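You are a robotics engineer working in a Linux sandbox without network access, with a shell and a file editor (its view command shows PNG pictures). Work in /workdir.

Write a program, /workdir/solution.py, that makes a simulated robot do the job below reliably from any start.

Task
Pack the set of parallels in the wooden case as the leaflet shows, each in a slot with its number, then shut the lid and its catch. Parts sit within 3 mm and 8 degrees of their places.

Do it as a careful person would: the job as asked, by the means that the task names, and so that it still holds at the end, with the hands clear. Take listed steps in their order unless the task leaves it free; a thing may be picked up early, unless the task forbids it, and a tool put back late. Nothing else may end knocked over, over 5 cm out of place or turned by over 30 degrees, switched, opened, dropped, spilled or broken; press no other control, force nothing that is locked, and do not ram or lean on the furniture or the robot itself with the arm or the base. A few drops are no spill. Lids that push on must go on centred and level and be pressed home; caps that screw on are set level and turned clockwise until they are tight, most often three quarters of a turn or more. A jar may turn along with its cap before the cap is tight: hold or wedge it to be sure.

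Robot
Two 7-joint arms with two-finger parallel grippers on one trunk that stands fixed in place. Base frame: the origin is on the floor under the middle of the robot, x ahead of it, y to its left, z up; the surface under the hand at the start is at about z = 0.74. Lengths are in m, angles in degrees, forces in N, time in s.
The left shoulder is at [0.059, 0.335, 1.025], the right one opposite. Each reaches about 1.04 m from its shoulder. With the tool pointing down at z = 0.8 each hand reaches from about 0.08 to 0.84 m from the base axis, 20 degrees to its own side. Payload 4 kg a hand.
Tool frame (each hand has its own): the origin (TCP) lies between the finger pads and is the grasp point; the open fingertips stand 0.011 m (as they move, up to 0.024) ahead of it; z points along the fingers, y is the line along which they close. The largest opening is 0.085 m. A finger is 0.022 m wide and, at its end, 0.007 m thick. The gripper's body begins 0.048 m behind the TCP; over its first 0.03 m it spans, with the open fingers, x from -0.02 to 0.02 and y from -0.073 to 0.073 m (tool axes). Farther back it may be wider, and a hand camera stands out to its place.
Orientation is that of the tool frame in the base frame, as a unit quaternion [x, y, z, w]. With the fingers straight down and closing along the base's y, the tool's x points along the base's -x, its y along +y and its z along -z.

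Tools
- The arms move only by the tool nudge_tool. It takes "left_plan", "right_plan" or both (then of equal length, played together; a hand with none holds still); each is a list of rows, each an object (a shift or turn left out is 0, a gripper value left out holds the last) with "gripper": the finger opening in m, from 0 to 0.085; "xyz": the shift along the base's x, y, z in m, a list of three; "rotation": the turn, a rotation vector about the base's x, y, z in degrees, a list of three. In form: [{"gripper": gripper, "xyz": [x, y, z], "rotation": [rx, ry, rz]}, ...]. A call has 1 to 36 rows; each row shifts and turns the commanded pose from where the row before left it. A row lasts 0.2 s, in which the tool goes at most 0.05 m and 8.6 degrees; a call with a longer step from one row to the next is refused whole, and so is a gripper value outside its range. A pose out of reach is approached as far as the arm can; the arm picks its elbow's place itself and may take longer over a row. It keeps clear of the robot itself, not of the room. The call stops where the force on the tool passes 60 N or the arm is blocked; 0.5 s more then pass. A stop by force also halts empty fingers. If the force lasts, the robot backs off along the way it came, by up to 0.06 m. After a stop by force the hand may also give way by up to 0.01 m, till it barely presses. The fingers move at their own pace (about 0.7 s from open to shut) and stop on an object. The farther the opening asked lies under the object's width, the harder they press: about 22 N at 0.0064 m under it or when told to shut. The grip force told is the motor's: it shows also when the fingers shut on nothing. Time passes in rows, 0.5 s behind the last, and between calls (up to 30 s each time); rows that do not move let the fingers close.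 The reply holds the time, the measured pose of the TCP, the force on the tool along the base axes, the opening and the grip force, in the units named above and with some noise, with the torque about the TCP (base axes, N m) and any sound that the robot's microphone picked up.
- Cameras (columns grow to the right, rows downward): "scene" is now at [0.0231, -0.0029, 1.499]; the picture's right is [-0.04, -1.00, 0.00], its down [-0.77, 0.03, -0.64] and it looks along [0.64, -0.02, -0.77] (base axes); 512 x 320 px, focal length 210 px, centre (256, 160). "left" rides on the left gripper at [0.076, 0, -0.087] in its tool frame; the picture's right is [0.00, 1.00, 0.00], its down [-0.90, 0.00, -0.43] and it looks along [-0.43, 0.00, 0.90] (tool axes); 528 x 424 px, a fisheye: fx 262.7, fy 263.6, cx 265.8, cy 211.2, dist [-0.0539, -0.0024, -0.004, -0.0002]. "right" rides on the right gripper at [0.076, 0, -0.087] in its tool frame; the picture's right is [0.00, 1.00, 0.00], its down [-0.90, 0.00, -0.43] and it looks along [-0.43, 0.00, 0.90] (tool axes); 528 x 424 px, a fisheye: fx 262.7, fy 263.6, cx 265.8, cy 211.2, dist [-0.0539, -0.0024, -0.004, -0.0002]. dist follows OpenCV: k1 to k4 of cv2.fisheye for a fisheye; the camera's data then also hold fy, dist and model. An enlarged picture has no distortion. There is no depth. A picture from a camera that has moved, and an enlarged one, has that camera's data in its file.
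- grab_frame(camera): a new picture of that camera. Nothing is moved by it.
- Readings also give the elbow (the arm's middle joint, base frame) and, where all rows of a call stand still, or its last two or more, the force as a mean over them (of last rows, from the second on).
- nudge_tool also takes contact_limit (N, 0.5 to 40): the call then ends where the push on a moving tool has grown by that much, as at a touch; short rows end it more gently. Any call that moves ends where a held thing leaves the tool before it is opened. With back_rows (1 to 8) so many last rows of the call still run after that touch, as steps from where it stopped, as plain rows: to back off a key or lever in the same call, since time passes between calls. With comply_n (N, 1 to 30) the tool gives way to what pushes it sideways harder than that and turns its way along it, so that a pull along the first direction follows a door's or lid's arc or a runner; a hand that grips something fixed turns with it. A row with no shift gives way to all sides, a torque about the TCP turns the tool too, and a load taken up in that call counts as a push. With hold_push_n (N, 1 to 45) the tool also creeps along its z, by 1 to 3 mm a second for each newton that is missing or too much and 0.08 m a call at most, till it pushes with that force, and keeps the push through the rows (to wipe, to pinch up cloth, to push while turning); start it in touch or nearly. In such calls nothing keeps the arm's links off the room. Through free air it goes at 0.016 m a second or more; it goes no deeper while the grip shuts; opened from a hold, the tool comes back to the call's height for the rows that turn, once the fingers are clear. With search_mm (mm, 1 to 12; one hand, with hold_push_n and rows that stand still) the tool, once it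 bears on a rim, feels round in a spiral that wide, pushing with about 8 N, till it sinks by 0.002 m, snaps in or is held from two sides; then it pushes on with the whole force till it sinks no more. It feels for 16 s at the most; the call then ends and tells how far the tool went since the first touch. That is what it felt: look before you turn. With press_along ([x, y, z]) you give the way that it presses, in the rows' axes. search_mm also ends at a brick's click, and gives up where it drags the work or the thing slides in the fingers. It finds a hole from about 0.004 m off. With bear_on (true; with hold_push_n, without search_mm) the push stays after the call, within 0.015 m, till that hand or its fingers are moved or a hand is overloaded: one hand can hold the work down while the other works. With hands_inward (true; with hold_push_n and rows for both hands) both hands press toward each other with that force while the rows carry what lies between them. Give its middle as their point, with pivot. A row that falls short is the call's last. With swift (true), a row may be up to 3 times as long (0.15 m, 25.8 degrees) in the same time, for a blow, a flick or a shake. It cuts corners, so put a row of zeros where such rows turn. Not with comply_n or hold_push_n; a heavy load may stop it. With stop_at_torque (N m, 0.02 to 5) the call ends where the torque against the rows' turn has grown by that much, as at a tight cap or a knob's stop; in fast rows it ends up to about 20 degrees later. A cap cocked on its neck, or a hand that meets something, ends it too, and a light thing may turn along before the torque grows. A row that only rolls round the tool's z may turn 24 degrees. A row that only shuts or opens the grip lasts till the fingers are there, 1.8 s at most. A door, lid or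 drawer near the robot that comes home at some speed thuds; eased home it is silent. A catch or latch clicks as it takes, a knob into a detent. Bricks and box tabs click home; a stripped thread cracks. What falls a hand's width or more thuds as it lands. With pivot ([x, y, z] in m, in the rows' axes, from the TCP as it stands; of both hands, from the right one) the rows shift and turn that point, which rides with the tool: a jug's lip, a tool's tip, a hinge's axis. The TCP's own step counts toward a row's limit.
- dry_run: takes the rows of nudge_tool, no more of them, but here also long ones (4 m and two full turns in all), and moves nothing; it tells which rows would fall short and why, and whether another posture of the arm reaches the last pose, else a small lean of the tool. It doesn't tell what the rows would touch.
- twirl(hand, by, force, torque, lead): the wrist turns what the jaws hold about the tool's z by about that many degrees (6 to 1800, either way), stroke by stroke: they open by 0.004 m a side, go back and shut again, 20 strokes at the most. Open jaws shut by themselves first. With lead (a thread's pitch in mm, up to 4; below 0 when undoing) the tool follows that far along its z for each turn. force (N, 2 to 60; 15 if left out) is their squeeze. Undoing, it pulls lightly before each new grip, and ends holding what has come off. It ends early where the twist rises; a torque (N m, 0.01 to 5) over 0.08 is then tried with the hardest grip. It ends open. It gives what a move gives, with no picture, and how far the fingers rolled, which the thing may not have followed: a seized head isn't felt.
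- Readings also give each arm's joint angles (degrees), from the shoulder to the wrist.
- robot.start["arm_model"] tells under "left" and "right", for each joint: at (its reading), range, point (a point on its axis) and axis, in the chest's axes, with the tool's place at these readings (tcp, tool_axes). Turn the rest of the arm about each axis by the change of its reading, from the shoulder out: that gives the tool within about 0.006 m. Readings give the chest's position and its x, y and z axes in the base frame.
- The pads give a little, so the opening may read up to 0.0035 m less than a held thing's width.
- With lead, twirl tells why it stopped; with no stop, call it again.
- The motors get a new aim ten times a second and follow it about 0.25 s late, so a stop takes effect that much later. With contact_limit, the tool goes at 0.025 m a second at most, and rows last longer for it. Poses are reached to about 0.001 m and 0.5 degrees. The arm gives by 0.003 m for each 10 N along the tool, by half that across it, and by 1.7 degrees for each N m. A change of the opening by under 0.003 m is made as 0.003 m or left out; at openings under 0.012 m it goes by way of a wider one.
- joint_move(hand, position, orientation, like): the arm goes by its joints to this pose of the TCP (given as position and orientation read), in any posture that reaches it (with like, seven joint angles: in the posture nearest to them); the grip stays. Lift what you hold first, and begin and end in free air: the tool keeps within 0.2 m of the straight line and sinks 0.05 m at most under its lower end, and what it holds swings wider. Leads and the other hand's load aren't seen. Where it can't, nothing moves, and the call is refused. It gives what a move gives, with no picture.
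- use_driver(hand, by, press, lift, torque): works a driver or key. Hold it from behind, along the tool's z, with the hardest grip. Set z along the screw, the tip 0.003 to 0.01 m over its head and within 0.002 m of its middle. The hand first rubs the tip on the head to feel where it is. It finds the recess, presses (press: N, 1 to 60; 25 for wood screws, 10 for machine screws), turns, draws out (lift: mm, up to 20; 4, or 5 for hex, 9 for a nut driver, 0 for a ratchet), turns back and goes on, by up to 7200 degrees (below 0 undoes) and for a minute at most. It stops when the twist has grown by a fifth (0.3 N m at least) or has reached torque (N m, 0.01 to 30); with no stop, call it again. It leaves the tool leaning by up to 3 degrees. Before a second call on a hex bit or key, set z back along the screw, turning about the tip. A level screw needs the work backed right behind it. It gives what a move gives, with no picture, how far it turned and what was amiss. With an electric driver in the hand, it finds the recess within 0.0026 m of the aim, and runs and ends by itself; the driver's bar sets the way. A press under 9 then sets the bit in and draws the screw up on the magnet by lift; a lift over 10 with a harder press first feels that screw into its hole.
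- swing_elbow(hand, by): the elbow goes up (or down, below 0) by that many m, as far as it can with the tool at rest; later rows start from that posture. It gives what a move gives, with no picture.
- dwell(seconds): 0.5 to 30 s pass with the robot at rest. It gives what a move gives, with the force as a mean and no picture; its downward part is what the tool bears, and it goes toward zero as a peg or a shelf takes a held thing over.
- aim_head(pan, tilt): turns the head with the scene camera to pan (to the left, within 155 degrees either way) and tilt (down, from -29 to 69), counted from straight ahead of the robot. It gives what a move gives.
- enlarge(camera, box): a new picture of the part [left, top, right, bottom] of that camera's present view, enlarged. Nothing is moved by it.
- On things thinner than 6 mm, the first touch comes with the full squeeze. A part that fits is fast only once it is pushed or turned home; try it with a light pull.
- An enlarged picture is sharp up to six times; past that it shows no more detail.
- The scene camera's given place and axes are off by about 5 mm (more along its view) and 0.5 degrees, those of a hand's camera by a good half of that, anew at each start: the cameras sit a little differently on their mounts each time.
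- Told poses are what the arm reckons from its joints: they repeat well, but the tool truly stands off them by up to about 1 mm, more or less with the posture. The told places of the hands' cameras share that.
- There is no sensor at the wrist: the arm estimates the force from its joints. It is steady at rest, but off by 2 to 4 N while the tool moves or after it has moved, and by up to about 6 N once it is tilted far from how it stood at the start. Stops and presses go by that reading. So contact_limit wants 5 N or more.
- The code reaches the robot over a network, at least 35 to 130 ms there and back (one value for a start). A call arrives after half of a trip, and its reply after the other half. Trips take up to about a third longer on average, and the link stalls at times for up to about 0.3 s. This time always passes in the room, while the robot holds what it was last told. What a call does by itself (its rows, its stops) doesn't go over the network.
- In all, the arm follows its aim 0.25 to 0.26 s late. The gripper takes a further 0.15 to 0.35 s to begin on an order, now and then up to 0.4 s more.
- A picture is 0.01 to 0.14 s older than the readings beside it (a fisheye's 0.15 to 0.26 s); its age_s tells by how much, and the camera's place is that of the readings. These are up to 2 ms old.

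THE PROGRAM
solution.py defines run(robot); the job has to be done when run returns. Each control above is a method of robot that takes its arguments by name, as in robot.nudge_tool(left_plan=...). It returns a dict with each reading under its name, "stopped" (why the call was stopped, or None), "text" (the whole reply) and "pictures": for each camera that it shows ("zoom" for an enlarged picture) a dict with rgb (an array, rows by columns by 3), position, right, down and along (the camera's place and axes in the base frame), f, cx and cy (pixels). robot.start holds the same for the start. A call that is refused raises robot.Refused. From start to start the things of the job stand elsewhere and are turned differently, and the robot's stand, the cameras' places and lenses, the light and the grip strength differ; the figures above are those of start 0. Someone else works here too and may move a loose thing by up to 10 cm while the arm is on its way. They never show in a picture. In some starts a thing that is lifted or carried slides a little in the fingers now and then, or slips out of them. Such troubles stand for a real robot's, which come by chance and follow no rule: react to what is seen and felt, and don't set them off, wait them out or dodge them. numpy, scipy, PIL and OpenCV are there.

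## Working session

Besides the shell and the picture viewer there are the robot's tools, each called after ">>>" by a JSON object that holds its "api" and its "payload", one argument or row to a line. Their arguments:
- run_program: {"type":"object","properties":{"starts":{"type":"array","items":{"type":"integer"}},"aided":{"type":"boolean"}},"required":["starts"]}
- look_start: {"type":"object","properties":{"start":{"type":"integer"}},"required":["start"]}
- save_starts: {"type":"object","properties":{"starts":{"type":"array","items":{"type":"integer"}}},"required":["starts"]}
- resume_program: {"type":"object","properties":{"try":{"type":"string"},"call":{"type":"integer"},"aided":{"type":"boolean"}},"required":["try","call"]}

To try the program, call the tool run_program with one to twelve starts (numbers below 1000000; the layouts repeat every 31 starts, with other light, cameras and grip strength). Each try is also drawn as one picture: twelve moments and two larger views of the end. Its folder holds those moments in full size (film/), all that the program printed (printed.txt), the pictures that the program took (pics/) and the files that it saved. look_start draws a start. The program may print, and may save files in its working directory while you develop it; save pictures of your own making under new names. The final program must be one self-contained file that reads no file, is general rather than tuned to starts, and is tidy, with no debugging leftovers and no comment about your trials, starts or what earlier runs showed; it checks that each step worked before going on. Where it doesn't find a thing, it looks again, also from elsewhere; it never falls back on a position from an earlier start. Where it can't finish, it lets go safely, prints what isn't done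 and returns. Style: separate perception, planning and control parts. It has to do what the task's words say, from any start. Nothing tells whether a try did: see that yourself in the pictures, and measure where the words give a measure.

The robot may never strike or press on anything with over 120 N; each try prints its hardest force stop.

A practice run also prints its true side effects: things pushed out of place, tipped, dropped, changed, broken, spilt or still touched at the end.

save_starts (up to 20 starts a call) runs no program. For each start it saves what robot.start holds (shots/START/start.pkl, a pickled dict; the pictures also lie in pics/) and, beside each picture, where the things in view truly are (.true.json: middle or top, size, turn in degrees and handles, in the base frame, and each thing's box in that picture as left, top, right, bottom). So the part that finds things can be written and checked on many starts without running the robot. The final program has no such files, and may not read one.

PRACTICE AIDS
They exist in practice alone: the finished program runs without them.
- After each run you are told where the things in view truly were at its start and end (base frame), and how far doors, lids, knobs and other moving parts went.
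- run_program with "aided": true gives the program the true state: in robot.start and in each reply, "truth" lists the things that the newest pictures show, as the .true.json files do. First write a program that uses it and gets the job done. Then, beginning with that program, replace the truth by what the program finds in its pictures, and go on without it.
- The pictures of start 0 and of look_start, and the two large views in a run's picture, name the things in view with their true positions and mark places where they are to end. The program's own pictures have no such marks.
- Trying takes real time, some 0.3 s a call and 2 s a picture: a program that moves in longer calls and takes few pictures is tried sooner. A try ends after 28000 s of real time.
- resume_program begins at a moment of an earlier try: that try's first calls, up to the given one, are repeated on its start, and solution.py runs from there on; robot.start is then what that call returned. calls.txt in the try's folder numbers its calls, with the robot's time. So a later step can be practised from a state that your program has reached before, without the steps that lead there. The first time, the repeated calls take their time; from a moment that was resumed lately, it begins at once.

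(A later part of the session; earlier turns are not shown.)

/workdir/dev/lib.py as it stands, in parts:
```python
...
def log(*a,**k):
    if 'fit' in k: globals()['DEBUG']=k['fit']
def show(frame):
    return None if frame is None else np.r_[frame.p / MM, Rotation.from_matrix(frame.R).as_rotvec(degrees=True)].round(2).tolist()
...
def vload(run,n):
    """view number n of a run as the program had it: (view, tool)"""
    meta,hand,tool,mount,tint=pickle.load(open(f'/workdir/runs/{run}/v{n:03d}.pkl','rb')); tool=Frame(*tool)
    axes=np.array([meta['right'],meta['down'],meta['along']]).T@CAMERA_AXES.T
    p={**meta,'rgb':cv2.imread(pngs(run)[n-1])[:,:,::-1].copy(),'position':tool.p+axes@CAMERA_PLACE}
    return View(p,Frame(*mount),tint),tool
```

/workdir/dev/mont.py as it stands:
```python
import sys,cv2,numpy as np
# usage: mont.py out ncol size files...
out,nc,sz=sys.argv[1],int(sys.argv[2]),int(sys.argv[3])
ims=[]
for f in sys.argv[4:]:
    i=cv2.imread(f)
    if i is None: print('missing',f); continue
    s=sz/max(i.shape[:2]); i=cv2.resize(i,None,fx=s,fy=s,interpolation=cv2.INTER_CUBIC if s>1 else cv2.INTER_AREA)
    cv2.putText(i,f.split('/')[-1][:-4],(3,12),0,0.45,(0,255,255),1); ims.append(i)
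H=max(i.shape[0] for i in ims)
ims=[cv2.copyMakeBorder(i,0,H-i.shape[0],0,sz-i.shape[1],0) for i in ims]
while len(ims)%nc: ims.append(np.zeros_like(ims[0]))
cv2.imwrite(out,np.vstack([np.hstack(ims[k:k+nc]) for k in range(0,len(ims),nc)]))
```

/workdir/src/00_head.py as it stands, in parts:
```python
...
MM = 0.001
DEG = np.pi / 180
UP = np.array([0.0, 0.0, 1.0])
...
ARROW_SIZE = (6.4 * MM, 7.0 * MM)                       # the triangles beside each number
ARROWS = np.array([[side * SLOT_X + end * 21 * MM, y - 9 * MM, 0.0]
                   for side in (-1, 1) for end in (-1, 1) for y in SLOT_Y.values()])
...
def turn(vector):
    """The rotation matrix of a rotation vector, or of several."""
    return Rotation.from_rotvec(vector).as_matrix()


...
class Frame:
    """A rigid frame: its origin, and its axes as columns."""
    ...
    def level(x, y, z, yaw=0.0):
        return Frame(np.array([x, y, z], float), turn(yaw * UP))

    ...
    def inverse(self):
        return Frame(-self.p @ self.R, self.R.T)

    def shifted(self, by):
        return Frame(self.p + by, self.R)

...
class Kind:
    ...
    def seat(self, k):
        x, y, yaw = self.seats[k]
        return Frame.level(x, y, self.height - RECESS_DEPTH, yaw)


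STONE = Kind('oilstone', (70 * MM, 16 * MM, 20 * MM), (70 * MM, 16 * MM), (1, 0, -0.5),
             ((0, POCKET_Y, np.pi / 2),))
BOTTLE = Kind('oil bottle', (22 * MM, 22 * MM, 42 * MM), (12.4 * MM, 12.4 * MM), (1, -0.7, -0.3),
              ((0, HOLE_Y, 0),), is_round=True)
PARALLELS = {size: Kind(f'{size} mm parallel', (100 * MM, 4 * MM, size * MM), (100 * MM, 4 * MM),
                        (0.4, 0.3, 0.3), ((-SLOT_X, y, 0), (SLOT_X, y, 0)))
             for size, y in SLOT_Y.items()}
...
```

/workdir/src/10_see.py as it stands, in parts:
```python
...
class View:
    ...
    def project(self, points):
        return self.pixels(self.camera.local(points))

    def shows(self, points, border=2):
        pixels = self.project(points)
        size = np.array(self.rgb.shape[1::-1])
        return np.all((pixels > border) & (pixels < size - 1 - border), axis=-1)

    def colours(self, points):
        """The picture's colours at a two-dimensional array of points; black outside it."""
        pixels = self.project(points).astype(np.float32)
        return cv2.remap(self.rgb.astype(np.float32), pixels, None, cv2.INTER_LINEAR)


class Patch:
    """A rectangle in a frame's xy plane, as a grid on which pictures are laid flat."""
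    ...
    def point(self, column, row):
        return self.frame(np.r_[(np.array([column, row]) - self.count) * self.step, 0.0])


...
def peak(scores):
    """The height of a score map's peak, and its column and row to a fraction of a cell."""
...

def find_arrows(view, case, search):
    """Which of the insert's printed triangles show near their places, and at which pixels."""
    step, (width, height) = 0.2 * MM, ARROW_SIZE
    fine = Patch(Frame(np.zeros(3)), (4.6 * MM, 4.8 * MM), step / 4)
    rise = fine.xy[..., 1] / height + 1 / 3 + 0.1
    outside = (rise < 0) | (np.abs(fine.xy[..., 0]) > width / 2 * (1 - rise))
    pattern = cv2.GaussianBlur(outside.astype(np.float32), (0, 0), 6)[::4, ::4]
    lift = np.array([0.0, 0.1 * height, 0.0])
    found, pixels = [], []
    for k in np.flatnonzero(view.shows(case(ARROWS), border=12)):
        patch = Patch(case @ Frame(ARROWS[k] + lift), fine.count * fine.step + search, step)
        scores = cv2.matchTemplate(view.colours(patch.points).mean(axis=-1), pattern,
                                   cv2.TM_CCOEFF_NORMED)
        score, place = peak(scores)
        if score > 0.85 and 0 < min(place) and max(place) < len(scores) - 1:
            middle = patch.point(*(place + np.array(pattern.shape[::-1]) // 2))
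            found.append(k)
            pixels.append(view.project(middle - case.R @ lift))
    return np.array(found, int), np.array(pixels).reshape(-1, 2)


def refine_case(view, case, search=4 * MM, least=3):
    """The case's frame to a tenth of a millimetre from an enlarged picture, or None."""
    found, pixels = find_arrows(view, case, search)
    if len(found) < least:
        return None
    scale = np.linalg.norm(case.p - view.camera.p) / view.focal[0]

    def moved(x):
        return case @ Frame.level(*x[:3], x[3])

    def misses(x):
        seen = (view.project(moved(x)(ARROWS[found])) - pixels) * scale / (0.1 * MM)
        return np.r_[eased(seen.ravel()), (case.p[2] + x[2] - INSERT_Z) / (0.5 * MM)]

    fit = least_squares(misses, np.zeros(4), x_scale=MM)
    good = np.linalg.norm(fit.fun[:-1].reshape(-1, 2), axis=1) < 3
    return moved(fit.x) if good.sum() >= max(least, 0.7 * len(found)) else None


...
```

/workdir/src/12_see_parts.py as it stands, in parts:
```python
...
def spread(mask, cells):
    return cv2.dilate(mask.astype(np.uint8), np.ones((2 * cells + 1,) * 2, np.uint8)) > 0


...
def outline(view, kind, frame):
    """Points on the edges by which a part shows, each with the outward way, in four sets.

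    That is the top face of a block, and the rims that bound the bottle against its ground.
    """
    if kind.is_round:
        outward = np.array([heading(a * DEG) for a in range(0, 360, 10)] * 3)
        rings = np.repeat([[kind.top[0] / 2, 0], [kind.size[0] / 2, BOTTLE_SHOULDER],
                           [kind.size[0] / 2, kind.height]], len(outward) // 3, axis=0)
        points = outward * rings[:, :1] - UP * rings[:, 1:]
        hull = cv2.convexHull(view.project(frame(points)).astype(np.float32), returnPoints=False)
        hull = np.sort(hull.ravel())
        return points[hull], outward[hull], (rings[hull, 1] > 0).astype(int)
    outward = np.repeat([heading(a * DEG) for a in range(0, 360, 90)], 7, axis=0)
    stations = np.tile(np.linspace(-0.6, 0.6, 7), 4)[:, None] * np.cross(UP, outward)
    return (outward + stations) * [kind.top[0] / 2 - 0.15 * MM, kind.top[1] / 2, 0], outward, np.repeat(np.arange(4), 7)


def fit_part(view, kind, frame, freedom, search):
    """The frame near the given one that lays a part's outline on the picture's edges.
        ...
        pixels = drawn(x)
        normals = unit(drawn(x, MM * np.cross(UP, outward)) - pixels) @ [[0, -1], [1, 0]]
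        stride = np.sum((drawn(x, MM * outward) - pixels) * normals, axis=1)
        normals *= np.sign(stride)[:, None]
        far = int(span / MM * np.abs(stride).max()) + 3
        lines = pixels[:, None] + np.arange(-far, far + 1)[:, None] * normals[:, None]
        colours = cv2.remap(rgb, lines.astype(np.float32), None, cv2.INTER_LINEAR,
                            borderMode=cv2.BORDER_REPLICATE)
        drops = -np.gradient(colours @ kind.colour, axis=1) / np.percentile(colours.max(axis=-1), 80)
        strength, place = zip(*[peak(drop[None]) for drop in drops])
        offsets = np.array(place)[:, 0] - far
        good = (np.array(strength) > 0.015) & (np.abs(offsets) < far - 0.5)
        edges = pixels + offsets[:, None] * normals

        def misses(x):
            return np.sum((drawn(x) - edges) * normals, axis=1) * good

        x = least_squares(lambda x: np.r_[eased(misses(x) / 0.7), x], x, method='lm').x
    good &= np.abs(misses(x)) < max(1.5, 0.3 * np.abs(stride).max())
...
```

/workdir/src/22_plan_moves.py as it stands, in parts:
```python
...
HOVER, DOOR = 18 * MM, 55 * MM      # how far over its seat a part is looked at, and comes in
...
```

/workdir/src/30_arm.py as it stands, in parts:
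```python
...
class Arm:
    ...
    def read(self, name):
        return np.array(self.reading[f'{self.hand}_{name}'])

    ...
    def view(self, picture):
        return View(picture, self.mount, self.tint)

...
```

View /workdir/pics/a.png

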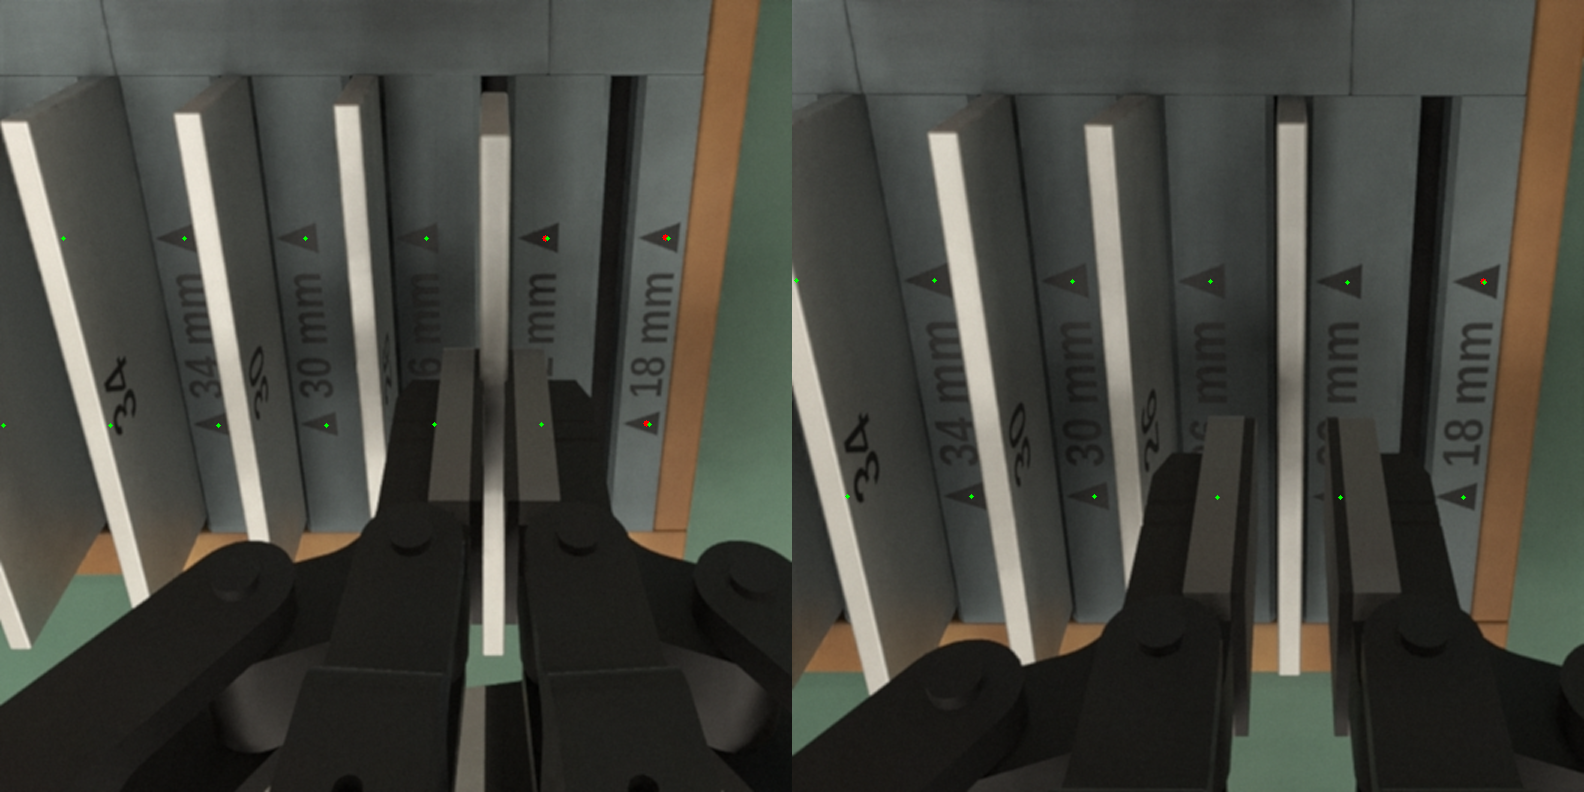

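```bash
cd /workdir; for d in runs/011*; do echo $d $(stat -c '%y' $d/v001.pkl | cut -c12-19) $(stat -c '%y' $d/film.png | cut -c12-19); done; ls runs/011_start12 runs/011_start12/film; tail -n 5 runs/011_start12/calls.txt | cut -c1-300; cat runs/011_start12/printed.txt
```

```text
runs/011_start0 14:42:05 00:00:00
runs/011_start12 14:41:36 00:00:00
runs/011_start13 14:41:37 00:00:00
runs/011_start16 14:41:36 00:00:00
runs/011_start23 14:42:04 00:00:00
runs/011_start7 14:41:35 00:00:00
runs/011_start12:
calls.txt
film
film.png
log.txt
pics
printed.txt
solution.py
v001.pkl
v002.pkl
v003.pkl
v004.pkl
v005.pkl
v006.pkl
v007.pkl
v008.pkl
v009.pkl
v010.pkl

runs/011_start12/film:
00_0s.png
01_7s.png
02_14s.png
03_20s.png
04_30s.png
05_36s.png
06_53s.png
07_60s.png
08_68s.png
09_73s.png
10_81s.png
11_81s.png
25 67.8 s enlarge
26 69.9 s nudge_tool
27 71.5 s nudge_tool
28 72.7 s nudge_tool
29 81.0 s nudge_tool
TROUBLE the left arm was stopped on its way: stopped in row 35 (left hand): the held thing left the tool; the commanded pose is now the measured one
```

View /workdir/runs/011_start12/film.png

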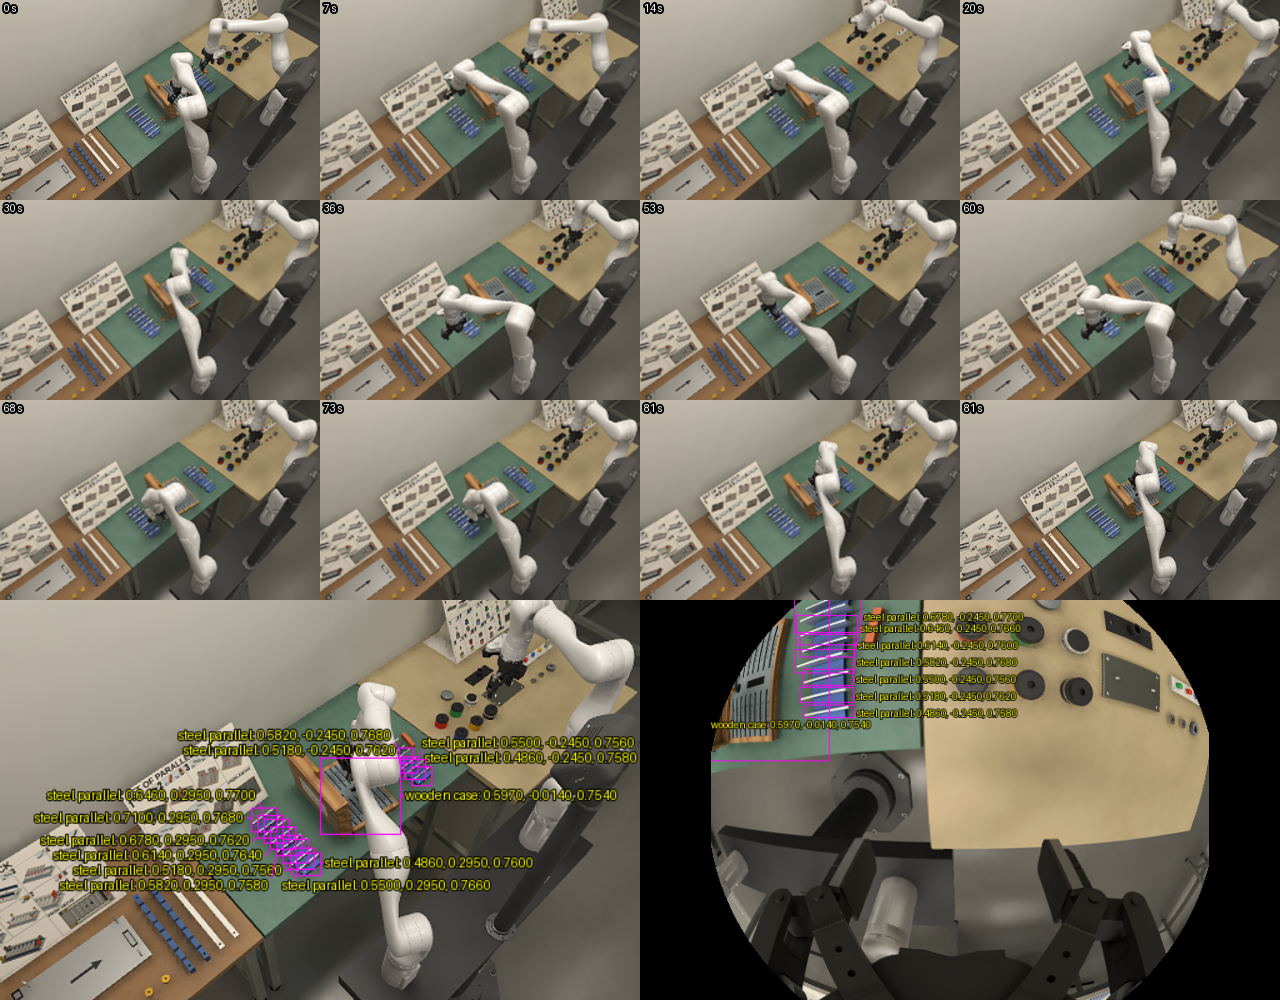

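```bash
cd /workdir; cat > solution.py <<'E'
def run(robot):
    print({k:v for k,v in robot.start.items() if k in ('left_position','left_orientation','left_grip_width','text')})
    robot.grab_frame(camera='left')
    robot.nudge_tool(left_plan=[{'xyz':[0,0,0.02],'gripper':0.085}]*4+[{}]*3)
    robot.grab_frame(camera='left')
    robot.grab_frame(camera='scene')
E
```

```text
(no output)
```

>>> {"api": "resume_program", "payload": {
  "try": "011_start12",
  "call": 29
}}

```text
start 12: the program ran to its end; ended at 83 s after 4 calls; force stops 0; side effects: none; picture: runs/012_start12/film.png
truly, at the start (base frame, m): wooden case middle [0.597, -0.014, 0.754], turned -7.0 degrees; steel parallel middle [0.486, 0.295, 0.76], turned -90.0 degrees; steel parallel middle [0.518, 0.295, 0.756], turned -90.0 degrees; steel parallel middle [0.55, 0.295, 0.766], turned -90.0 degrees; steel parallel middle [0.582, 0.295, 0.758], turned -90.0 degrees; steel parallel middle [0.614, 0.295, 0.764], turned -90.0 degrees; steel parallel middle [0.646, 0.295, 0.77], turned -90.0 degrees; steel parallel middle [0.678, 0.295, 0.762], turned -90.0 degrees; steel parallel middle [0.71, 0.295, 0.768], turned -90.0 degrees; steel parallel middle [0.486, -0.245, 0.758], turned -90.0 degrees; steel parallel middle [0.518, -0.245, 0.762], turned -90.0 degrees; steel parallel middle [0.55, -0.245, 0.756], turned -90.0 degrees; steel parallel middle [0.582, -0.245, 0.768], turned -90.0 degrees; steel parallel middle [0.614, -0.245, 0.76], turned -90.0 degrees; steel parallel middle [0.646, -0.245, 0.766], turned -90.0 degrees; steel parallel middle [0.678, -0.245, 0.77], turned -90.0 degrees
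truly, at the end (base frame, m): wooden case middle [0.597, -0.014, 0.754], turned -7.0 degrees; steel parallel middle [0.486, 0.295, 0.76], turned -90.0 degrees; steel parallel middle [0.518, 0.295, 0.756], turned -90.0 degrees; steel parallel middle [0.55, 0.295, 0.766], turned -90.0 degrees; steel parallel middle [0.582, 0.295, 0.758], turned -90.0 degrees; steel parallel middle [0.614, 0.295, 0.764], turned -90.0 degrees; steel parallel middle [0.646, 0.295, 0.77], turned -90.0 degrees; steel parallel middle [0.678, 0.295, 0.762], turned -90.0 degrees; steel parallel middle [0.71, 0.295, 0.768], turned -90.0 degrees; steel parallel middle [0.486, -0.245, 0.758], turned -90.0 degrees; steel parallel middle [0.518, -0.245, 0.762], turned -90.0 degrees; steel parallel middle [0.55, -0.245, 0.756], turned -90.0 degrees; steel parallel middle [0.582, -0.245, 0.768], turned -90.0 degrees; steel parallel middle [0.614, -0.245, 0.76], turned -90.0 degrees; steel parallel middle [0.646, -0.245, 0.766], turned -90.0 degrees; steel parallel middle [0.678, -0.245, 0.77], turned -90.0 degrees
{'text': "time_s: 81.0\nleft_position: [0.5606, 0.0458, 0.9365]\nleft_orientation: [0.877, -0.466, -0.042, -0.109]\nleft_wrist_force: [-1.1, -1.0, 0.7]\nleft_torque: [0.06, -0.14, 0.12]\nleft_grip_width: 0.0\nleft_finger_force: 30.9\nleft_joint angles: [25.6, 48.3, -23.8, 57.9, 28.4, 85.6, 8.2]\nleft_elbow: [0.3439, 0.2, 1.3072]\nright_position: [0.4203, -0.4811, 1.0698]\nright_orientation: [1.0, 0.001, 0.002, 0.002]\nright_wrist_force: [0.4, 0.9, -0.5]\nright_torque: [0.05, 0.08, -0.16]\nright_grip_width: 0.0853\nright_finger_force: 0.1\nright_joint angles: [-14.7, 10.9, 10.2, 90.0, -1.9, 79.1, 25.1]\nright_elbow: [0.137, -0.3559, 1.4381]\nleft joints allow a turn about the tool's z of: [180.0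, -220.0]\nchest position: [0.0, -0.0001, 1.0249]\nchest axes: [[1.0, 0.0001, 0.0], [-0.0001, 1.0, 0.0], [0.0, 0.0, 1.0]]\nheard: thud\nstopped in row 35 (left hand): the held thing left the tool; the commanded pose is now the measured one", 'left_position': [0.5606, 0.0458, 0.9365], 'left_orientation': [0.877, -0.466, -0.042, -0.109], 'left_grip_width': 0.0}
```

```bash
cd /workdir; ls runs/012_start12/pics | grep png | tail -4; python3 dev/mont.py pics/a.png 2 760 $(ls runs/012_start12/pics/*.png | tail -3) runs/011_start12/pics/$(ls runs/011_start12/pics | grep png | tail -1)
```

```text
042_left.png
044_left.png
045_scene.png
```

View /workdir/pics/a.png

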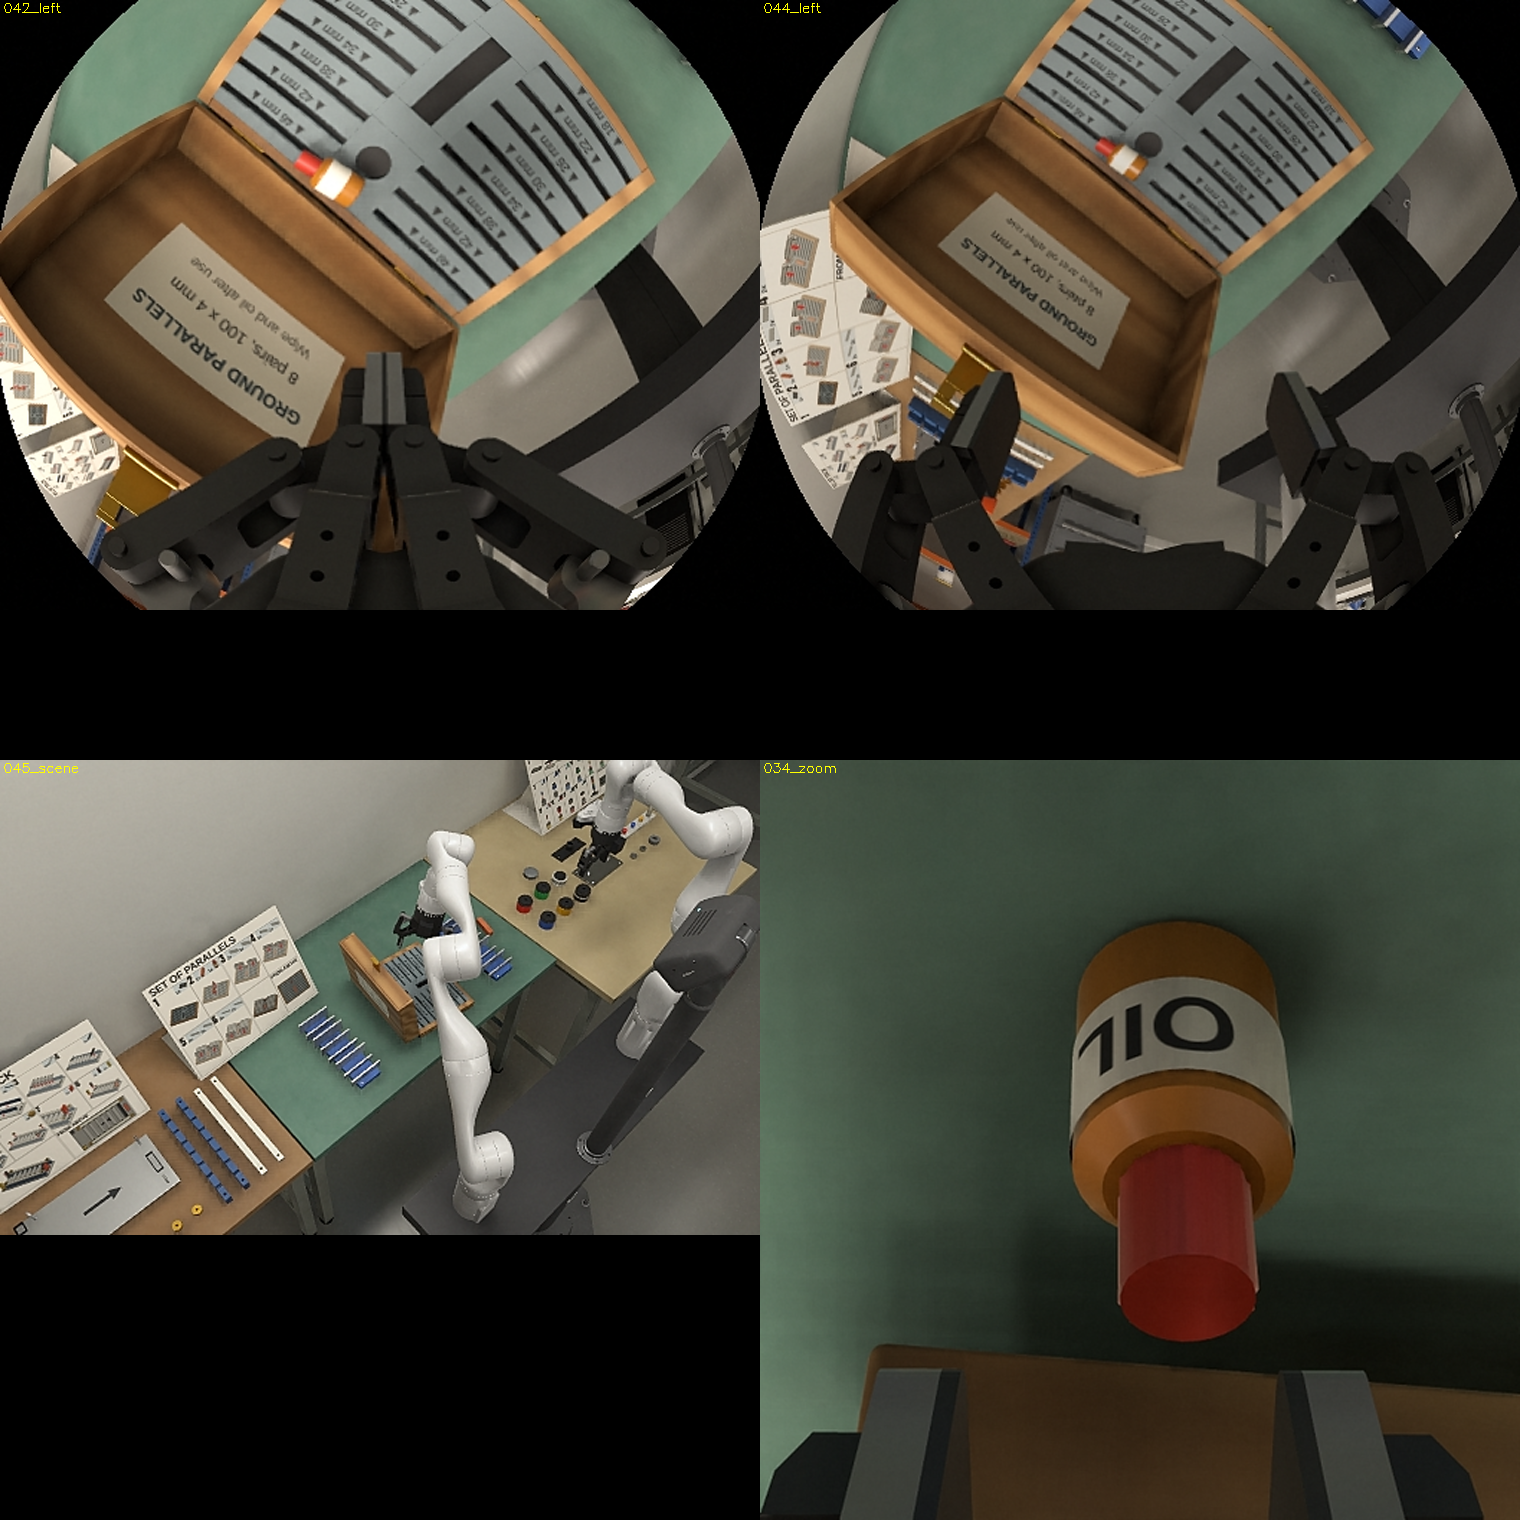

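```bash
cd /workdir
cat > /tmp/t2.py <<'E'
exec(open('/workdir/dev/lib.py').read())
import re
def watches(run):
    case=None; kind=None
    for l in open(f'/workdir/runs/{run}/log.txt'):
        w=l.split()
        if w[2]=='CAL':
            m=re.findall(r'\[([^\]]*)\]',l); case=Frame.level(*map(float,m[2].split()),float(w[-1])*DEG)
        if w[2]=='TAKE': kind=PARALLELS[int(w[3])] if w[3].isdigit() else (BOTTLE if w[3]=='oil' else STONE); first=True
        if w[2]=='watch':
            v,tool=vload(run,int(w[1][1:]))
            seats=[case@kind.seat(k) for k in range(len(kind.seats))]
            g=min(seats,key=lambda s:np.linalg.norm(s.p-tool.p))
            if g.R[:,0]@tool.R[:,0]<0: g=g@Frame.level(0,0,0,np.pi)
            yield int(w[1][1:]),v,tool,case,kind,(g.shifted(HOVER*UP) if first else g),first
            first=False
if __name__=='__main__':
  rows=[]
  for run in ('011_start7','011_start13','011_start16','011_start23'):
    for n,v,tool,case,kind,g,first in watches(run):
        if kind in (BOTTLE,STONE) or not first: continue
        P=Patch(g@Frame(np.array([55*MM,0,0])),(22*MM,4*MM),0.1*MM)
        rows.append(v.colours(P.points)[::2,:,::-1])
  n=len(rows)//3
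  cv2.imwrite('/workdir/pics/a.png',np.hstack([np.vstack(rows[i*n:(i+1)*n]) for i in range(3)]).astype(np.uint8))
E
python3 /tmp/t2.py
```

```text
(no output)
```

View /workdir/pics/a.png

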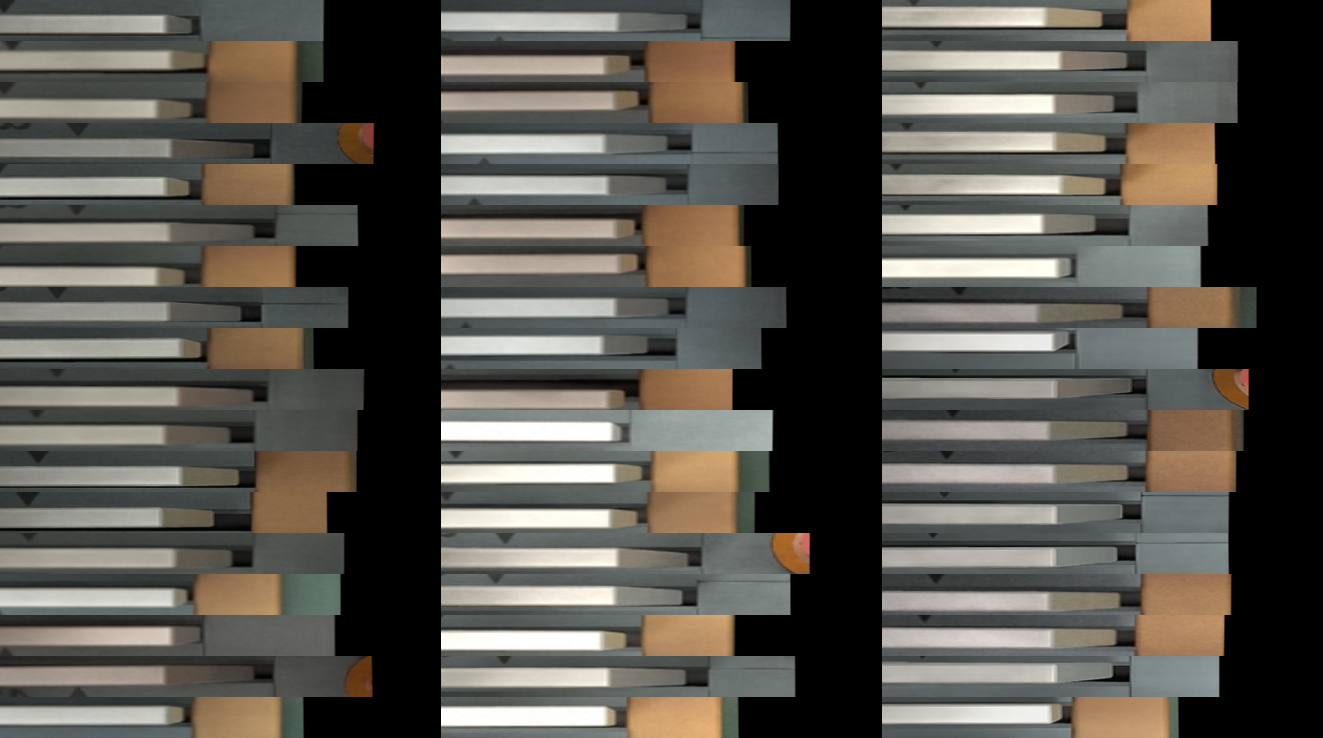

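```bash
cd /workdir; python3 - <<'E'
import re
p='src/10_see.py'; s=open(p).read()
old=s[s.index("def find_arrows"):s.index("def refine_case")]
new='''def find_arrows(view, case, search):
    """Which of the insert's printed triangles show near their places, and at which pixels."""
    step, (width, height) = 0.2 * MM, ARROW_SIZE
    fine = Patch(Frame(np.zeros(3)), (4.6 * MM, 4.8 * MM), step / 4)
    rise = fine.xy[..., 1] / height + 1 / 3 + 0.1
    inside = (rise > 0) & (np.abs(fine.xy[..., 0]) < width / 2 * (1 - rise))
    pattern = cv2.GaussianBlur(np.float32(~inside), (0, 0), 6)[::4, ::4]
    mask = np.float32(spread(inside, 16) & (rise < 0.95))[::4, ::4]
    lift = np.array([0.0, 0.1 * height, 0.0])
    found, pixels = [], []
    for k in np.flatnonzero(view.shows(case(ARROWS), border=12)):
        patch = Patch(case @ Frame(ARROWS[k] + lift), fine.count * fine.step + search, step)
        flat = view.colours(patch.points).mean(axis=-1)
        scores = cv2.matchTemplate(flat, pattern, cv2.TM_CCOEFF_NORMED, mask=mask)
        score, place = peak(np.nan_to_num(scores, nan=0.0, posinf=0.0, neginf=0.0))
        if score > 0.82 and 0 < min(place) and max(place) < len(scores) - 1:
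            middle = patch.point(*(place + np.array(pattern.shape[::-1]) // 2))
            found.append(k)
            pixels.append(view.project(middle - case.R @ lift))
    return np.array(found, int), np.array(pixels).reshape(-1, 2)


'''
s=s.replace(old,new); open(p,'w').write(s)
E
cat > /tmp/t3.py <<'E'
exec(open('/tmp/t2.py').read().split("if __name__")[0])
import time
for run in ('011_start7','011_start13','011_start16','011_start23'):
    out=[]; res=[]
    for n,v,tool,case,kind,g,first in watches(run):
        t=time.time(); c=refine_case(v,case); t=time.time()-t
        if c is None: out.append(f'{n}:None'); continue
        found,px=find_arrows(v,c,2*MM)
        r=(v.project(c(ARROWS[found]))-px)*np.linalg.norm(c.p-v.camera.p)/v.focal[0]/MM
        out.append(f'{len(found)}/{np.abs(r).max():.2f}'); res.append(show(case.inverse()@c))
    print(run,' '.join(out),round(t,2)); print(np.std(res,0))
E
python3 /tmp/t3.py
```

```text
011_start7 16/0.14 14/0.20 12/0.15 12/0.16 15/0.06 12/0.05 15/0.26 14/0.28 11/0.12 10/0.33 12/0.08 10/0.06 8/0.08 7/0.13 10/0.10 9/0.07 9/0.17 6/0.23 6/0.07 6/0.07 8/0.09 5/0.19 6/0.05 6/0.03 5/0.03 5/0.04 5/0.07 5/0.12 4/0.11 4/0.08 5/0.05 4/0.14 0.04
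[0.3819 0.2171 0.1481 0.     0.     0.0871]
011_start13 13/0.07 12/0.06 13/0.09 12/0.06 15/0.21 13/0.18 15/0.04 11/0.04 14/0.26 10/0.04 13/0.20 9/0.08 11/0.12 7/0.06 12/0.13 9/0.13 10/0.22 4/0.04 9/0.12 7/0.10 9/0.11 7/0.06 7/0.14 7/0.09 8/0.37 6/0.10 8/0.10 8/0.17 6/0.10 5/0.10 8/0.75 0.04
[0.2168 0.2407 0.1721 0.     0.     0.1431]
011_start16 23/0.09 19/0.10 12/0.09 12/0.07 14/0.05 11/0.06 16/0.21 13/0.08 12/0.05 11/0.29 12/0.08 11/0.17 10/0.09 8/0.13 10/0.06 8/0.19 8/0.10 8/0.05 9/0.10 5/0.08 10/0.20 8/0.19 9/0.18 8/0.07 6/0.07 5/0.06 9/0.28 7/0.11 7/0.27 6/0.20 5/0.07 5/0.06 6/0.13 0.06
[0.1961 0.2805 0.2418 0.     0.     0.0698]
011_start23 18/0.11 12/0.05 16/0.18 14/0.17 14/0.04 11/0.06 12/0.04 10/0.07 11/0.05 12/0.23 9/0.19 8/0.18 8/0.05 7/0.08 7/0.07 6/0.03 7/0.10 6/0.19 7/0.17 6/0.05 7/0.08 6/0.08 7/0.11 6/0.04 6/0.10 5/0.05 4/0.13 0.04
[0.1946 0.3217 0.1657 0.     0.     0.1328]
```

```bash
cd /workdir; python3 - <<'E'
p='src/12_see_parts.py'; s=open(p).read()
old=s[s.index("        strength, place = zip(*[peak(drop[None])"):s.index("        offsets = np.array(place)")]
new='''        if not kind.is_round:
            begun = np.cumsum(drops > np.maximum(0.2 * drops.max(axis=1, keepdims=True), 0.02), axis=1)
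            drops[(sides % 2 == 0)[:, None] & (np.cumsum(begun > 0, axis=1) > 4)] = 0
        strength, place = zip(*[peak(drop[None]) for drop in drops])
'''
s=s.replace(old,new); open(p,'w').write(s)
E
cat > /tmp/t4.py <<'E'
exec(open('/tmp/t2.py').read().split("if __name__")[0])
for run in ('011_start7','011_start13','011_start16','011_start23'):
    res=[[],[],[]]
    for n,v,tool,case,kind,g,first in watches(run):
        if kind in (BOTTLE,STONE) or not first: continue
        f0,sh=fit_part(v,kind,g,np.array([3*MM,1.5*MM,1.5*MM,0.05*DEG,0.5*DEG,0.7*DEG]),5*MM)
        res[0].append(show(g.inverse()@f0)+[sh])
        wide=np.array([5*MM,1.5*MM,5*MM,0.05*DEG,6*DEG,0.7*DEG])
        f,sh=fit_part(v,kind,g,wide,5*MM); res[1].append(show(g.inverse()@f)+[sh])
        f,sh=fit_part(v,kind,g@Frame(np.array([3,0,5])*MM,turn([0,4*DEG,0])),wide,10*MM); res[2].append(show(g.inverse()@f)+[sh])
    print(run)
    for r in res: print('  mean',np.mean(r,0).round(2),'sd',np.std(r,0).round(2),'max',np.abs(r-np.mean(r,0)).max(0).round(1))
E
python3 /tmp/t4.py
```

```text
011_start7
  mean [-0.25  0.93 -1.14  0.   -0.13 -0.02  0.93] sd [0.73 0.49 0.32 0.   0.05 0.23 0.07] max [1.3 1.  0.5 0.  0.1 0.5 0.1]
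  mean [-0.44  0.93 -1.59  0.    0.2  -0.02  0.93] sd [0.73 0.49 0.73 0.   0.59 0.22 0.07] max [1.7 1.  1.9 0.  1.3 0.5 0.1]
  mean [ 0.27  0.95  0.2  -0.   -1.2  -0.01  0.94] sd [0.85 0.49 0.75 0.01 0.6  0.22 0.07] max [1.5 1.  1.4 0.  1.1 0.5 0.1]
011_start13
  mean [-0.11  0.36 -1.44  0.   -0.15 -0.2   0.92] sd [0.55 0.61 1.21 0.   0.13 0.3  0.07] max [0.8 1.7 3.7 0.  0.4 0.6 0.1]
  mean [-0.33  0.36 -2.04  0.    0.34 -0.19  0.91] sd [0.63 0.6  0.84 0.   0.64 0.3  0.07] max [1.  1.7 2.6 0.  1.4 0.6 0.1]
  mean [ 0.13  0.35 -0.55 -0.01 -0.92 -0.2   0.91] sd [0.46 0.6  0.95 0.01 0.59 0.3  0.07] max [0.7 1.7 3.  0.  1.2 0.6 0.1]
011_start16
  mean [-0.05  0.21 -1.21  0.   -0.13 -0.    0.93] sd [0.53 0.51 0.52 0.   0.06 0.23 0.1 ] max [1.  1.  1.1 0.  0.1 0.5 0.2]
  mean [-0.28  0.2  -1.79  0.    0.32 -0.    0.92] sd [0.58 0.5  0.93 0.   0.54 0.23 0.12] max [1.3 1.  1.8 0.  1.1 0.5 0.2]
  mean [ 0.32  0.21 -0.11  0.   -1.05  0.    0.93] sd [0.54 0.5  0.93 0.01 0.52 0.23 0.1 ] max [1.  1.  1.5 0.  1.2 0.5 0.2]
011_start23
  mean [-0.04  0.19 -0.21  0.   -0.03 -0.09  0.79] sd [0.49 0.73 2.1  0.   0.23 0.44 0.07] max [1.4 1.4 7.  0.  0.8 0.8 0.1]
  mean [-0.11  0.2  -0.65  0.    0.42 -0.09  0.77] sd [0.64 0.72 1.27 0.   1.46 0.44 0.09] max [1.6 1.4 3.7 0.  4.7 0.8 0.2]
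  mean [ 0.64  0.19  0.81 -0.   -1.34 -0.14  0.75] sd [0.68 0.71 1.1  0.02 0.65 0.47 0.08] max [1.6 1.4 2.9 0.  1.2 0.8 0.2]
```

```bash
cd /workdir; cat > /tmp/t4.py <<'E'
exec(open('/tmp/t2.py').read().split("if __name__")[0])
ims=[]
for run in ('011_start13','011_start23'):
    for n,v,tool,case,kind,g,first in watches(run):
        if kind in (BOTTLE,STONE) or not first: continue
        f0,sh=fit_part(v,kind,g,np.array([3*MM,1.5*MM,1.5*MM,0.05*DEG,0.5*DEG,0.7*DEG]),5*MM)
        d=show(g.inverse()@f0)
        if abs(d[2]+1)>2:
            print(run,n,kind.name,d,sh); im=bgr(v,1.4)
            for e,ok in zip(*DEBUG[:2]): cv2.circle(im,tuple(((e+.5)*1.4).astype(int)),2,(0,255,0) if ok else (0,0,255),-1)
            ims.append(im[:,220:520])
cv2.imwrite('pics/a.png',np.hstack(ims))
E
python3 /tmp/t4.py
```

```text
011_start13 32 42 mm parallel [-0.51, -0.18, -5.18, -0.0, -0.53, -0.27] 0.8571428571428571
011_start23 56 26 mm parallel [0.24, -0.6, 6.77, -0.0, 0.74, -0.34] 0.8571428571428571
```

View /workdir/pics/a.png

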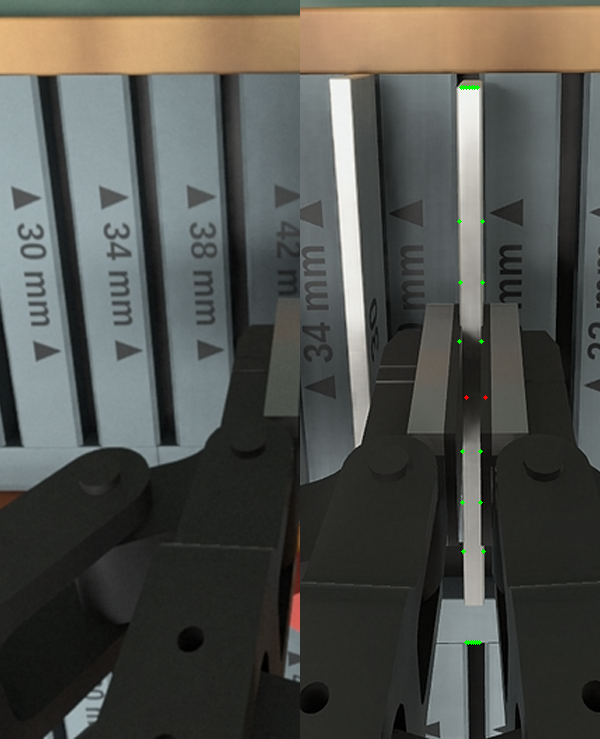

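```bash
cd /workdir; python3 - <<'E'
p='src/12_see_parts.py'; s=open(p).read()
old=s[s.index("        drops = -np.gradient(colours @"):s.index("        offsets = np.array(place)")]
new='''        steps = np.gradient(colours, axis=1) / np.percentile(colours.max(axis=-1), 80)
        drops = -steps @ kind.colour
        for end in () if kind.is_round else (sides == 0, sides == 2):
            change = np.linalg.norm(steps[end], axis=-1)
            begun = np.cumsum(np.median(change, axis=0) > 0.03) > 0
            drops[end] = change * (np.cumsum(begun) <= 5)
        strength, place = zip(*[peak(drop[None]) for drop in drops])
'''
s=s.replace(old,new)
s=s.replace('''    stations = np.tile(np.linspace(-0.6, 0.6, 7), 4)[:, None] * np.cross(UP, outward)
''','''    stations = np.outer([0.5, 0.93] * 2, np.linspace(-1, 1, 9)).reshape(-1, 1) * np.cross(UP, outward)
''').replace("for a in range(0, 360, 90)], 7, axis=0)","for a in range(0, 360, 90)], 9, axis=0)").replace("np.repeat(np.arange(4), 7)","np.repeat(np.arange(4), 9)")
open(p,'w').write(s)
E
cat > /tmp/t4.py <<'E'
exec(open('/tmp/t2.py').read().split("if __name__")[0])
for run in ('011_start7','011_start13','011_start16','011_start23'):
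    res=[[],[],[],[]]
    for n,v,tool,case,kind,g,first in watches(run):
        if kind in (BOTTLE,): continue
        f0,sh=fit_part(v,kind,g,np.array([3*MM,1.5*MM,1.5*MM,0.05*DEG,0.5*DEG,0.7*DEG]),5*MM)
        res[0 if first else 3].append(show(g.inverse()@f0)+[sh])
        if abs(res[0 if first else 3][-1][2]+1)>2.3 or sh<0.6: print('   ',n,kind.name,first,show(g.inverse()@f0),sh)
        if not first: continue
        wide=np.array([5*MM,1.5*MM,5*MM,0.05*DEG,6*DEG,0.7*DEG])
        f,sh=fit_part(v,kind,g,wide,5*MM); res[1].append(show(g.inverse()@f)+[sh])
        f,sh=fit_part(v,kind,g@Frame(np.array([3,0,5])*MM,turn([0,4*DEG,0])),wide,10*MM); res[2].append(show(g.inverse()@f)+[sh])
    print(run)
    for r in res: print('  mean',np.mean(r,0).round(2),'sd',np.std(r,0).round(2),'max',np.abs(r-np.mean(r,0)).max(0).round(1))
E
python3 /tmp/t4.py
```

```text
    69 22 mm parallel False [-2.56, 1.03, -0.01, 0.0, -0.01, -0.26] 0.0
011_start7
  mean [-0.18  0.93 -1.08  0.   -0.15 -0.09  0.93] sd [0.74 0.47 0.31 0.   0.08 0.25 0.09] max [1.3 1.  0.6 0.  0.2 0.5 0.3]
  mean [-0.05  0.94 -0.83  0.   -0.43 -0.08  0.87] sd [0.85 0.47 1.07 0.   0.96 0.24 0.25] max [1.7 1.  1.8 0.  1.7 0.5 0.9]
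  mean [ 0.49  0.95  0.56 -0.   -1.39 -0.08  0.93] sd [1.01 0.47 1.2  0.01 1.06 0.25 0.09] max [2.  1.  2.  0.  1.9 0.5 0.3]
  mean [ 0.09  0.65 -0.77  0.   -0.1   0.04  0.93] sd [0.79 0.33 0.28 0.   0.03 0.15 0.25] max [2.7 0.6 0.8 0.  0.1 0.3 0.9]
    32 42 mm parallel True [-0.51, -0.18, -5.18, -0.0, -0.52, -0.27] 0.8888888888888888
011_start13
  mean [-0.08  0.33 -1.51  0.   -0.14 -0.17  0.93] sd [0.54 0.59 1.21 0.   0.14 0.3  0.05] max [0.9 1.7 3.7 0.  0.4 0.6 0.1]
  mean [-0.11  0.33 -1.53  0.   -0.13 -0.18  0.93] sd [0.58 0.58 1.11 0.   0.47 0.3  0.05] max [0.9 1.7 3.4 0.  1.  0.6 0.1]
  mean [ 0.21  0.27 -0.51 -0.01 -1.08 -0.17  0.87] sd [0.5  0.62 1.38 0.01 0.53 0.31 0.24] max [0.8 1.7 3.4 0.  1.  0.6 0.9]
  mean [ 0.16 -0.03 -0.67  0.   -0.07 -0.07  0.99] sd [0.57 0.39 0.19 0.   0.03 0.21 0.03] max [1.  1.  0.4 0.  0.1 0.4 0.1]
    16 oilstone True [-0.4, -0.03, -0.53, -0.0, 0.04, 0.03] 0.5555555555555556
    69 22 mm parallel False [-4.26, 0.17, 0.15, -0.0, 0.02, -0.02] 0.0
011_start16
  mean [-0.06  0.19 -1.15  0.   -0.13 -0.01  0.94] sd [0.52 0.49 0.53 0.   0.07 0.22 0.11] max [1.  1.  1.1 0.  0.2 0.4 0.4]
  mean [-0.11  0.19 -1.31  0.    0.02  0.    0.94] sd [0.51 0.49 0.95 0.   0.58 0.22 0.09] max [1.  1.  2.  0.  1.  0.4 0.3]
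  mean [ 0.32  0.2  -0.14 -0.   -0.99  0.01  0.94] sd [0.58 0.48 1.04 0.01 0.59 0.22 0.09] max [1.  1.  2.3 0.  1.1 0.4 0.3]
  mean [ 0.33  0.19 -0.69  0.   -0.08 -0.    0.93] sd [1.29 0.31 0.3  0.   0.04 0.14 0.25] max [4.6 0.7 0.8 0.  0.1 0.3 0.9]
    21 46 mm parallel False [0.81, 0.49, -0.75, 0.0, -0.09, 0.4] 0.5555555555555556
    24 42 mm parallel True [0.27, -0.01, -1.24, -0.0, -0.19, -0.29] 0.5555555555555556
    40 34 mm parallel True [0.42, 1.31, -0.07, 0.0, 0.04, -0.84] 0.0
    52 30 mm parallel True [0.11, -0.51, -1.55, -0.0, -0.24, -0.27] 0.5555555555555556
011_start23
  mean [-0.13  0.17 -0.87  0.   -0.1   0.05  0.69] sd [0.5  0.72 0.6  0.   0.08 0.4  0.23] max [1.4 1.4 1.4 0.  0.2 0.9 0.7]
  mean [-0.15  0.16 -0.99  0.   -0.06  0.07  0.69] sd [0.71 0.72 0.9  0.   0.7  0.37 0.24] max [1.9 1.4 2.6 0.  1.2 0.8 0.7]
  mean [ 0.44  0.14  0.43  0.   -1.08  0.05  0.77] sd [0.72 0.71 1.24 0.01 0.87 0.38 0.1 ] max [1.7 1.3 3.9 0.  2.1 0.8 0.2]
  mean [ 0.66  0.64 -0.55  0.   -0.08  0.34  0.94] sd [0.33 0.24 0.14 0.   0.03 0.11 0.12] max [0.9 0.5 0.3 0.  0.1 0.2 0.4]
```

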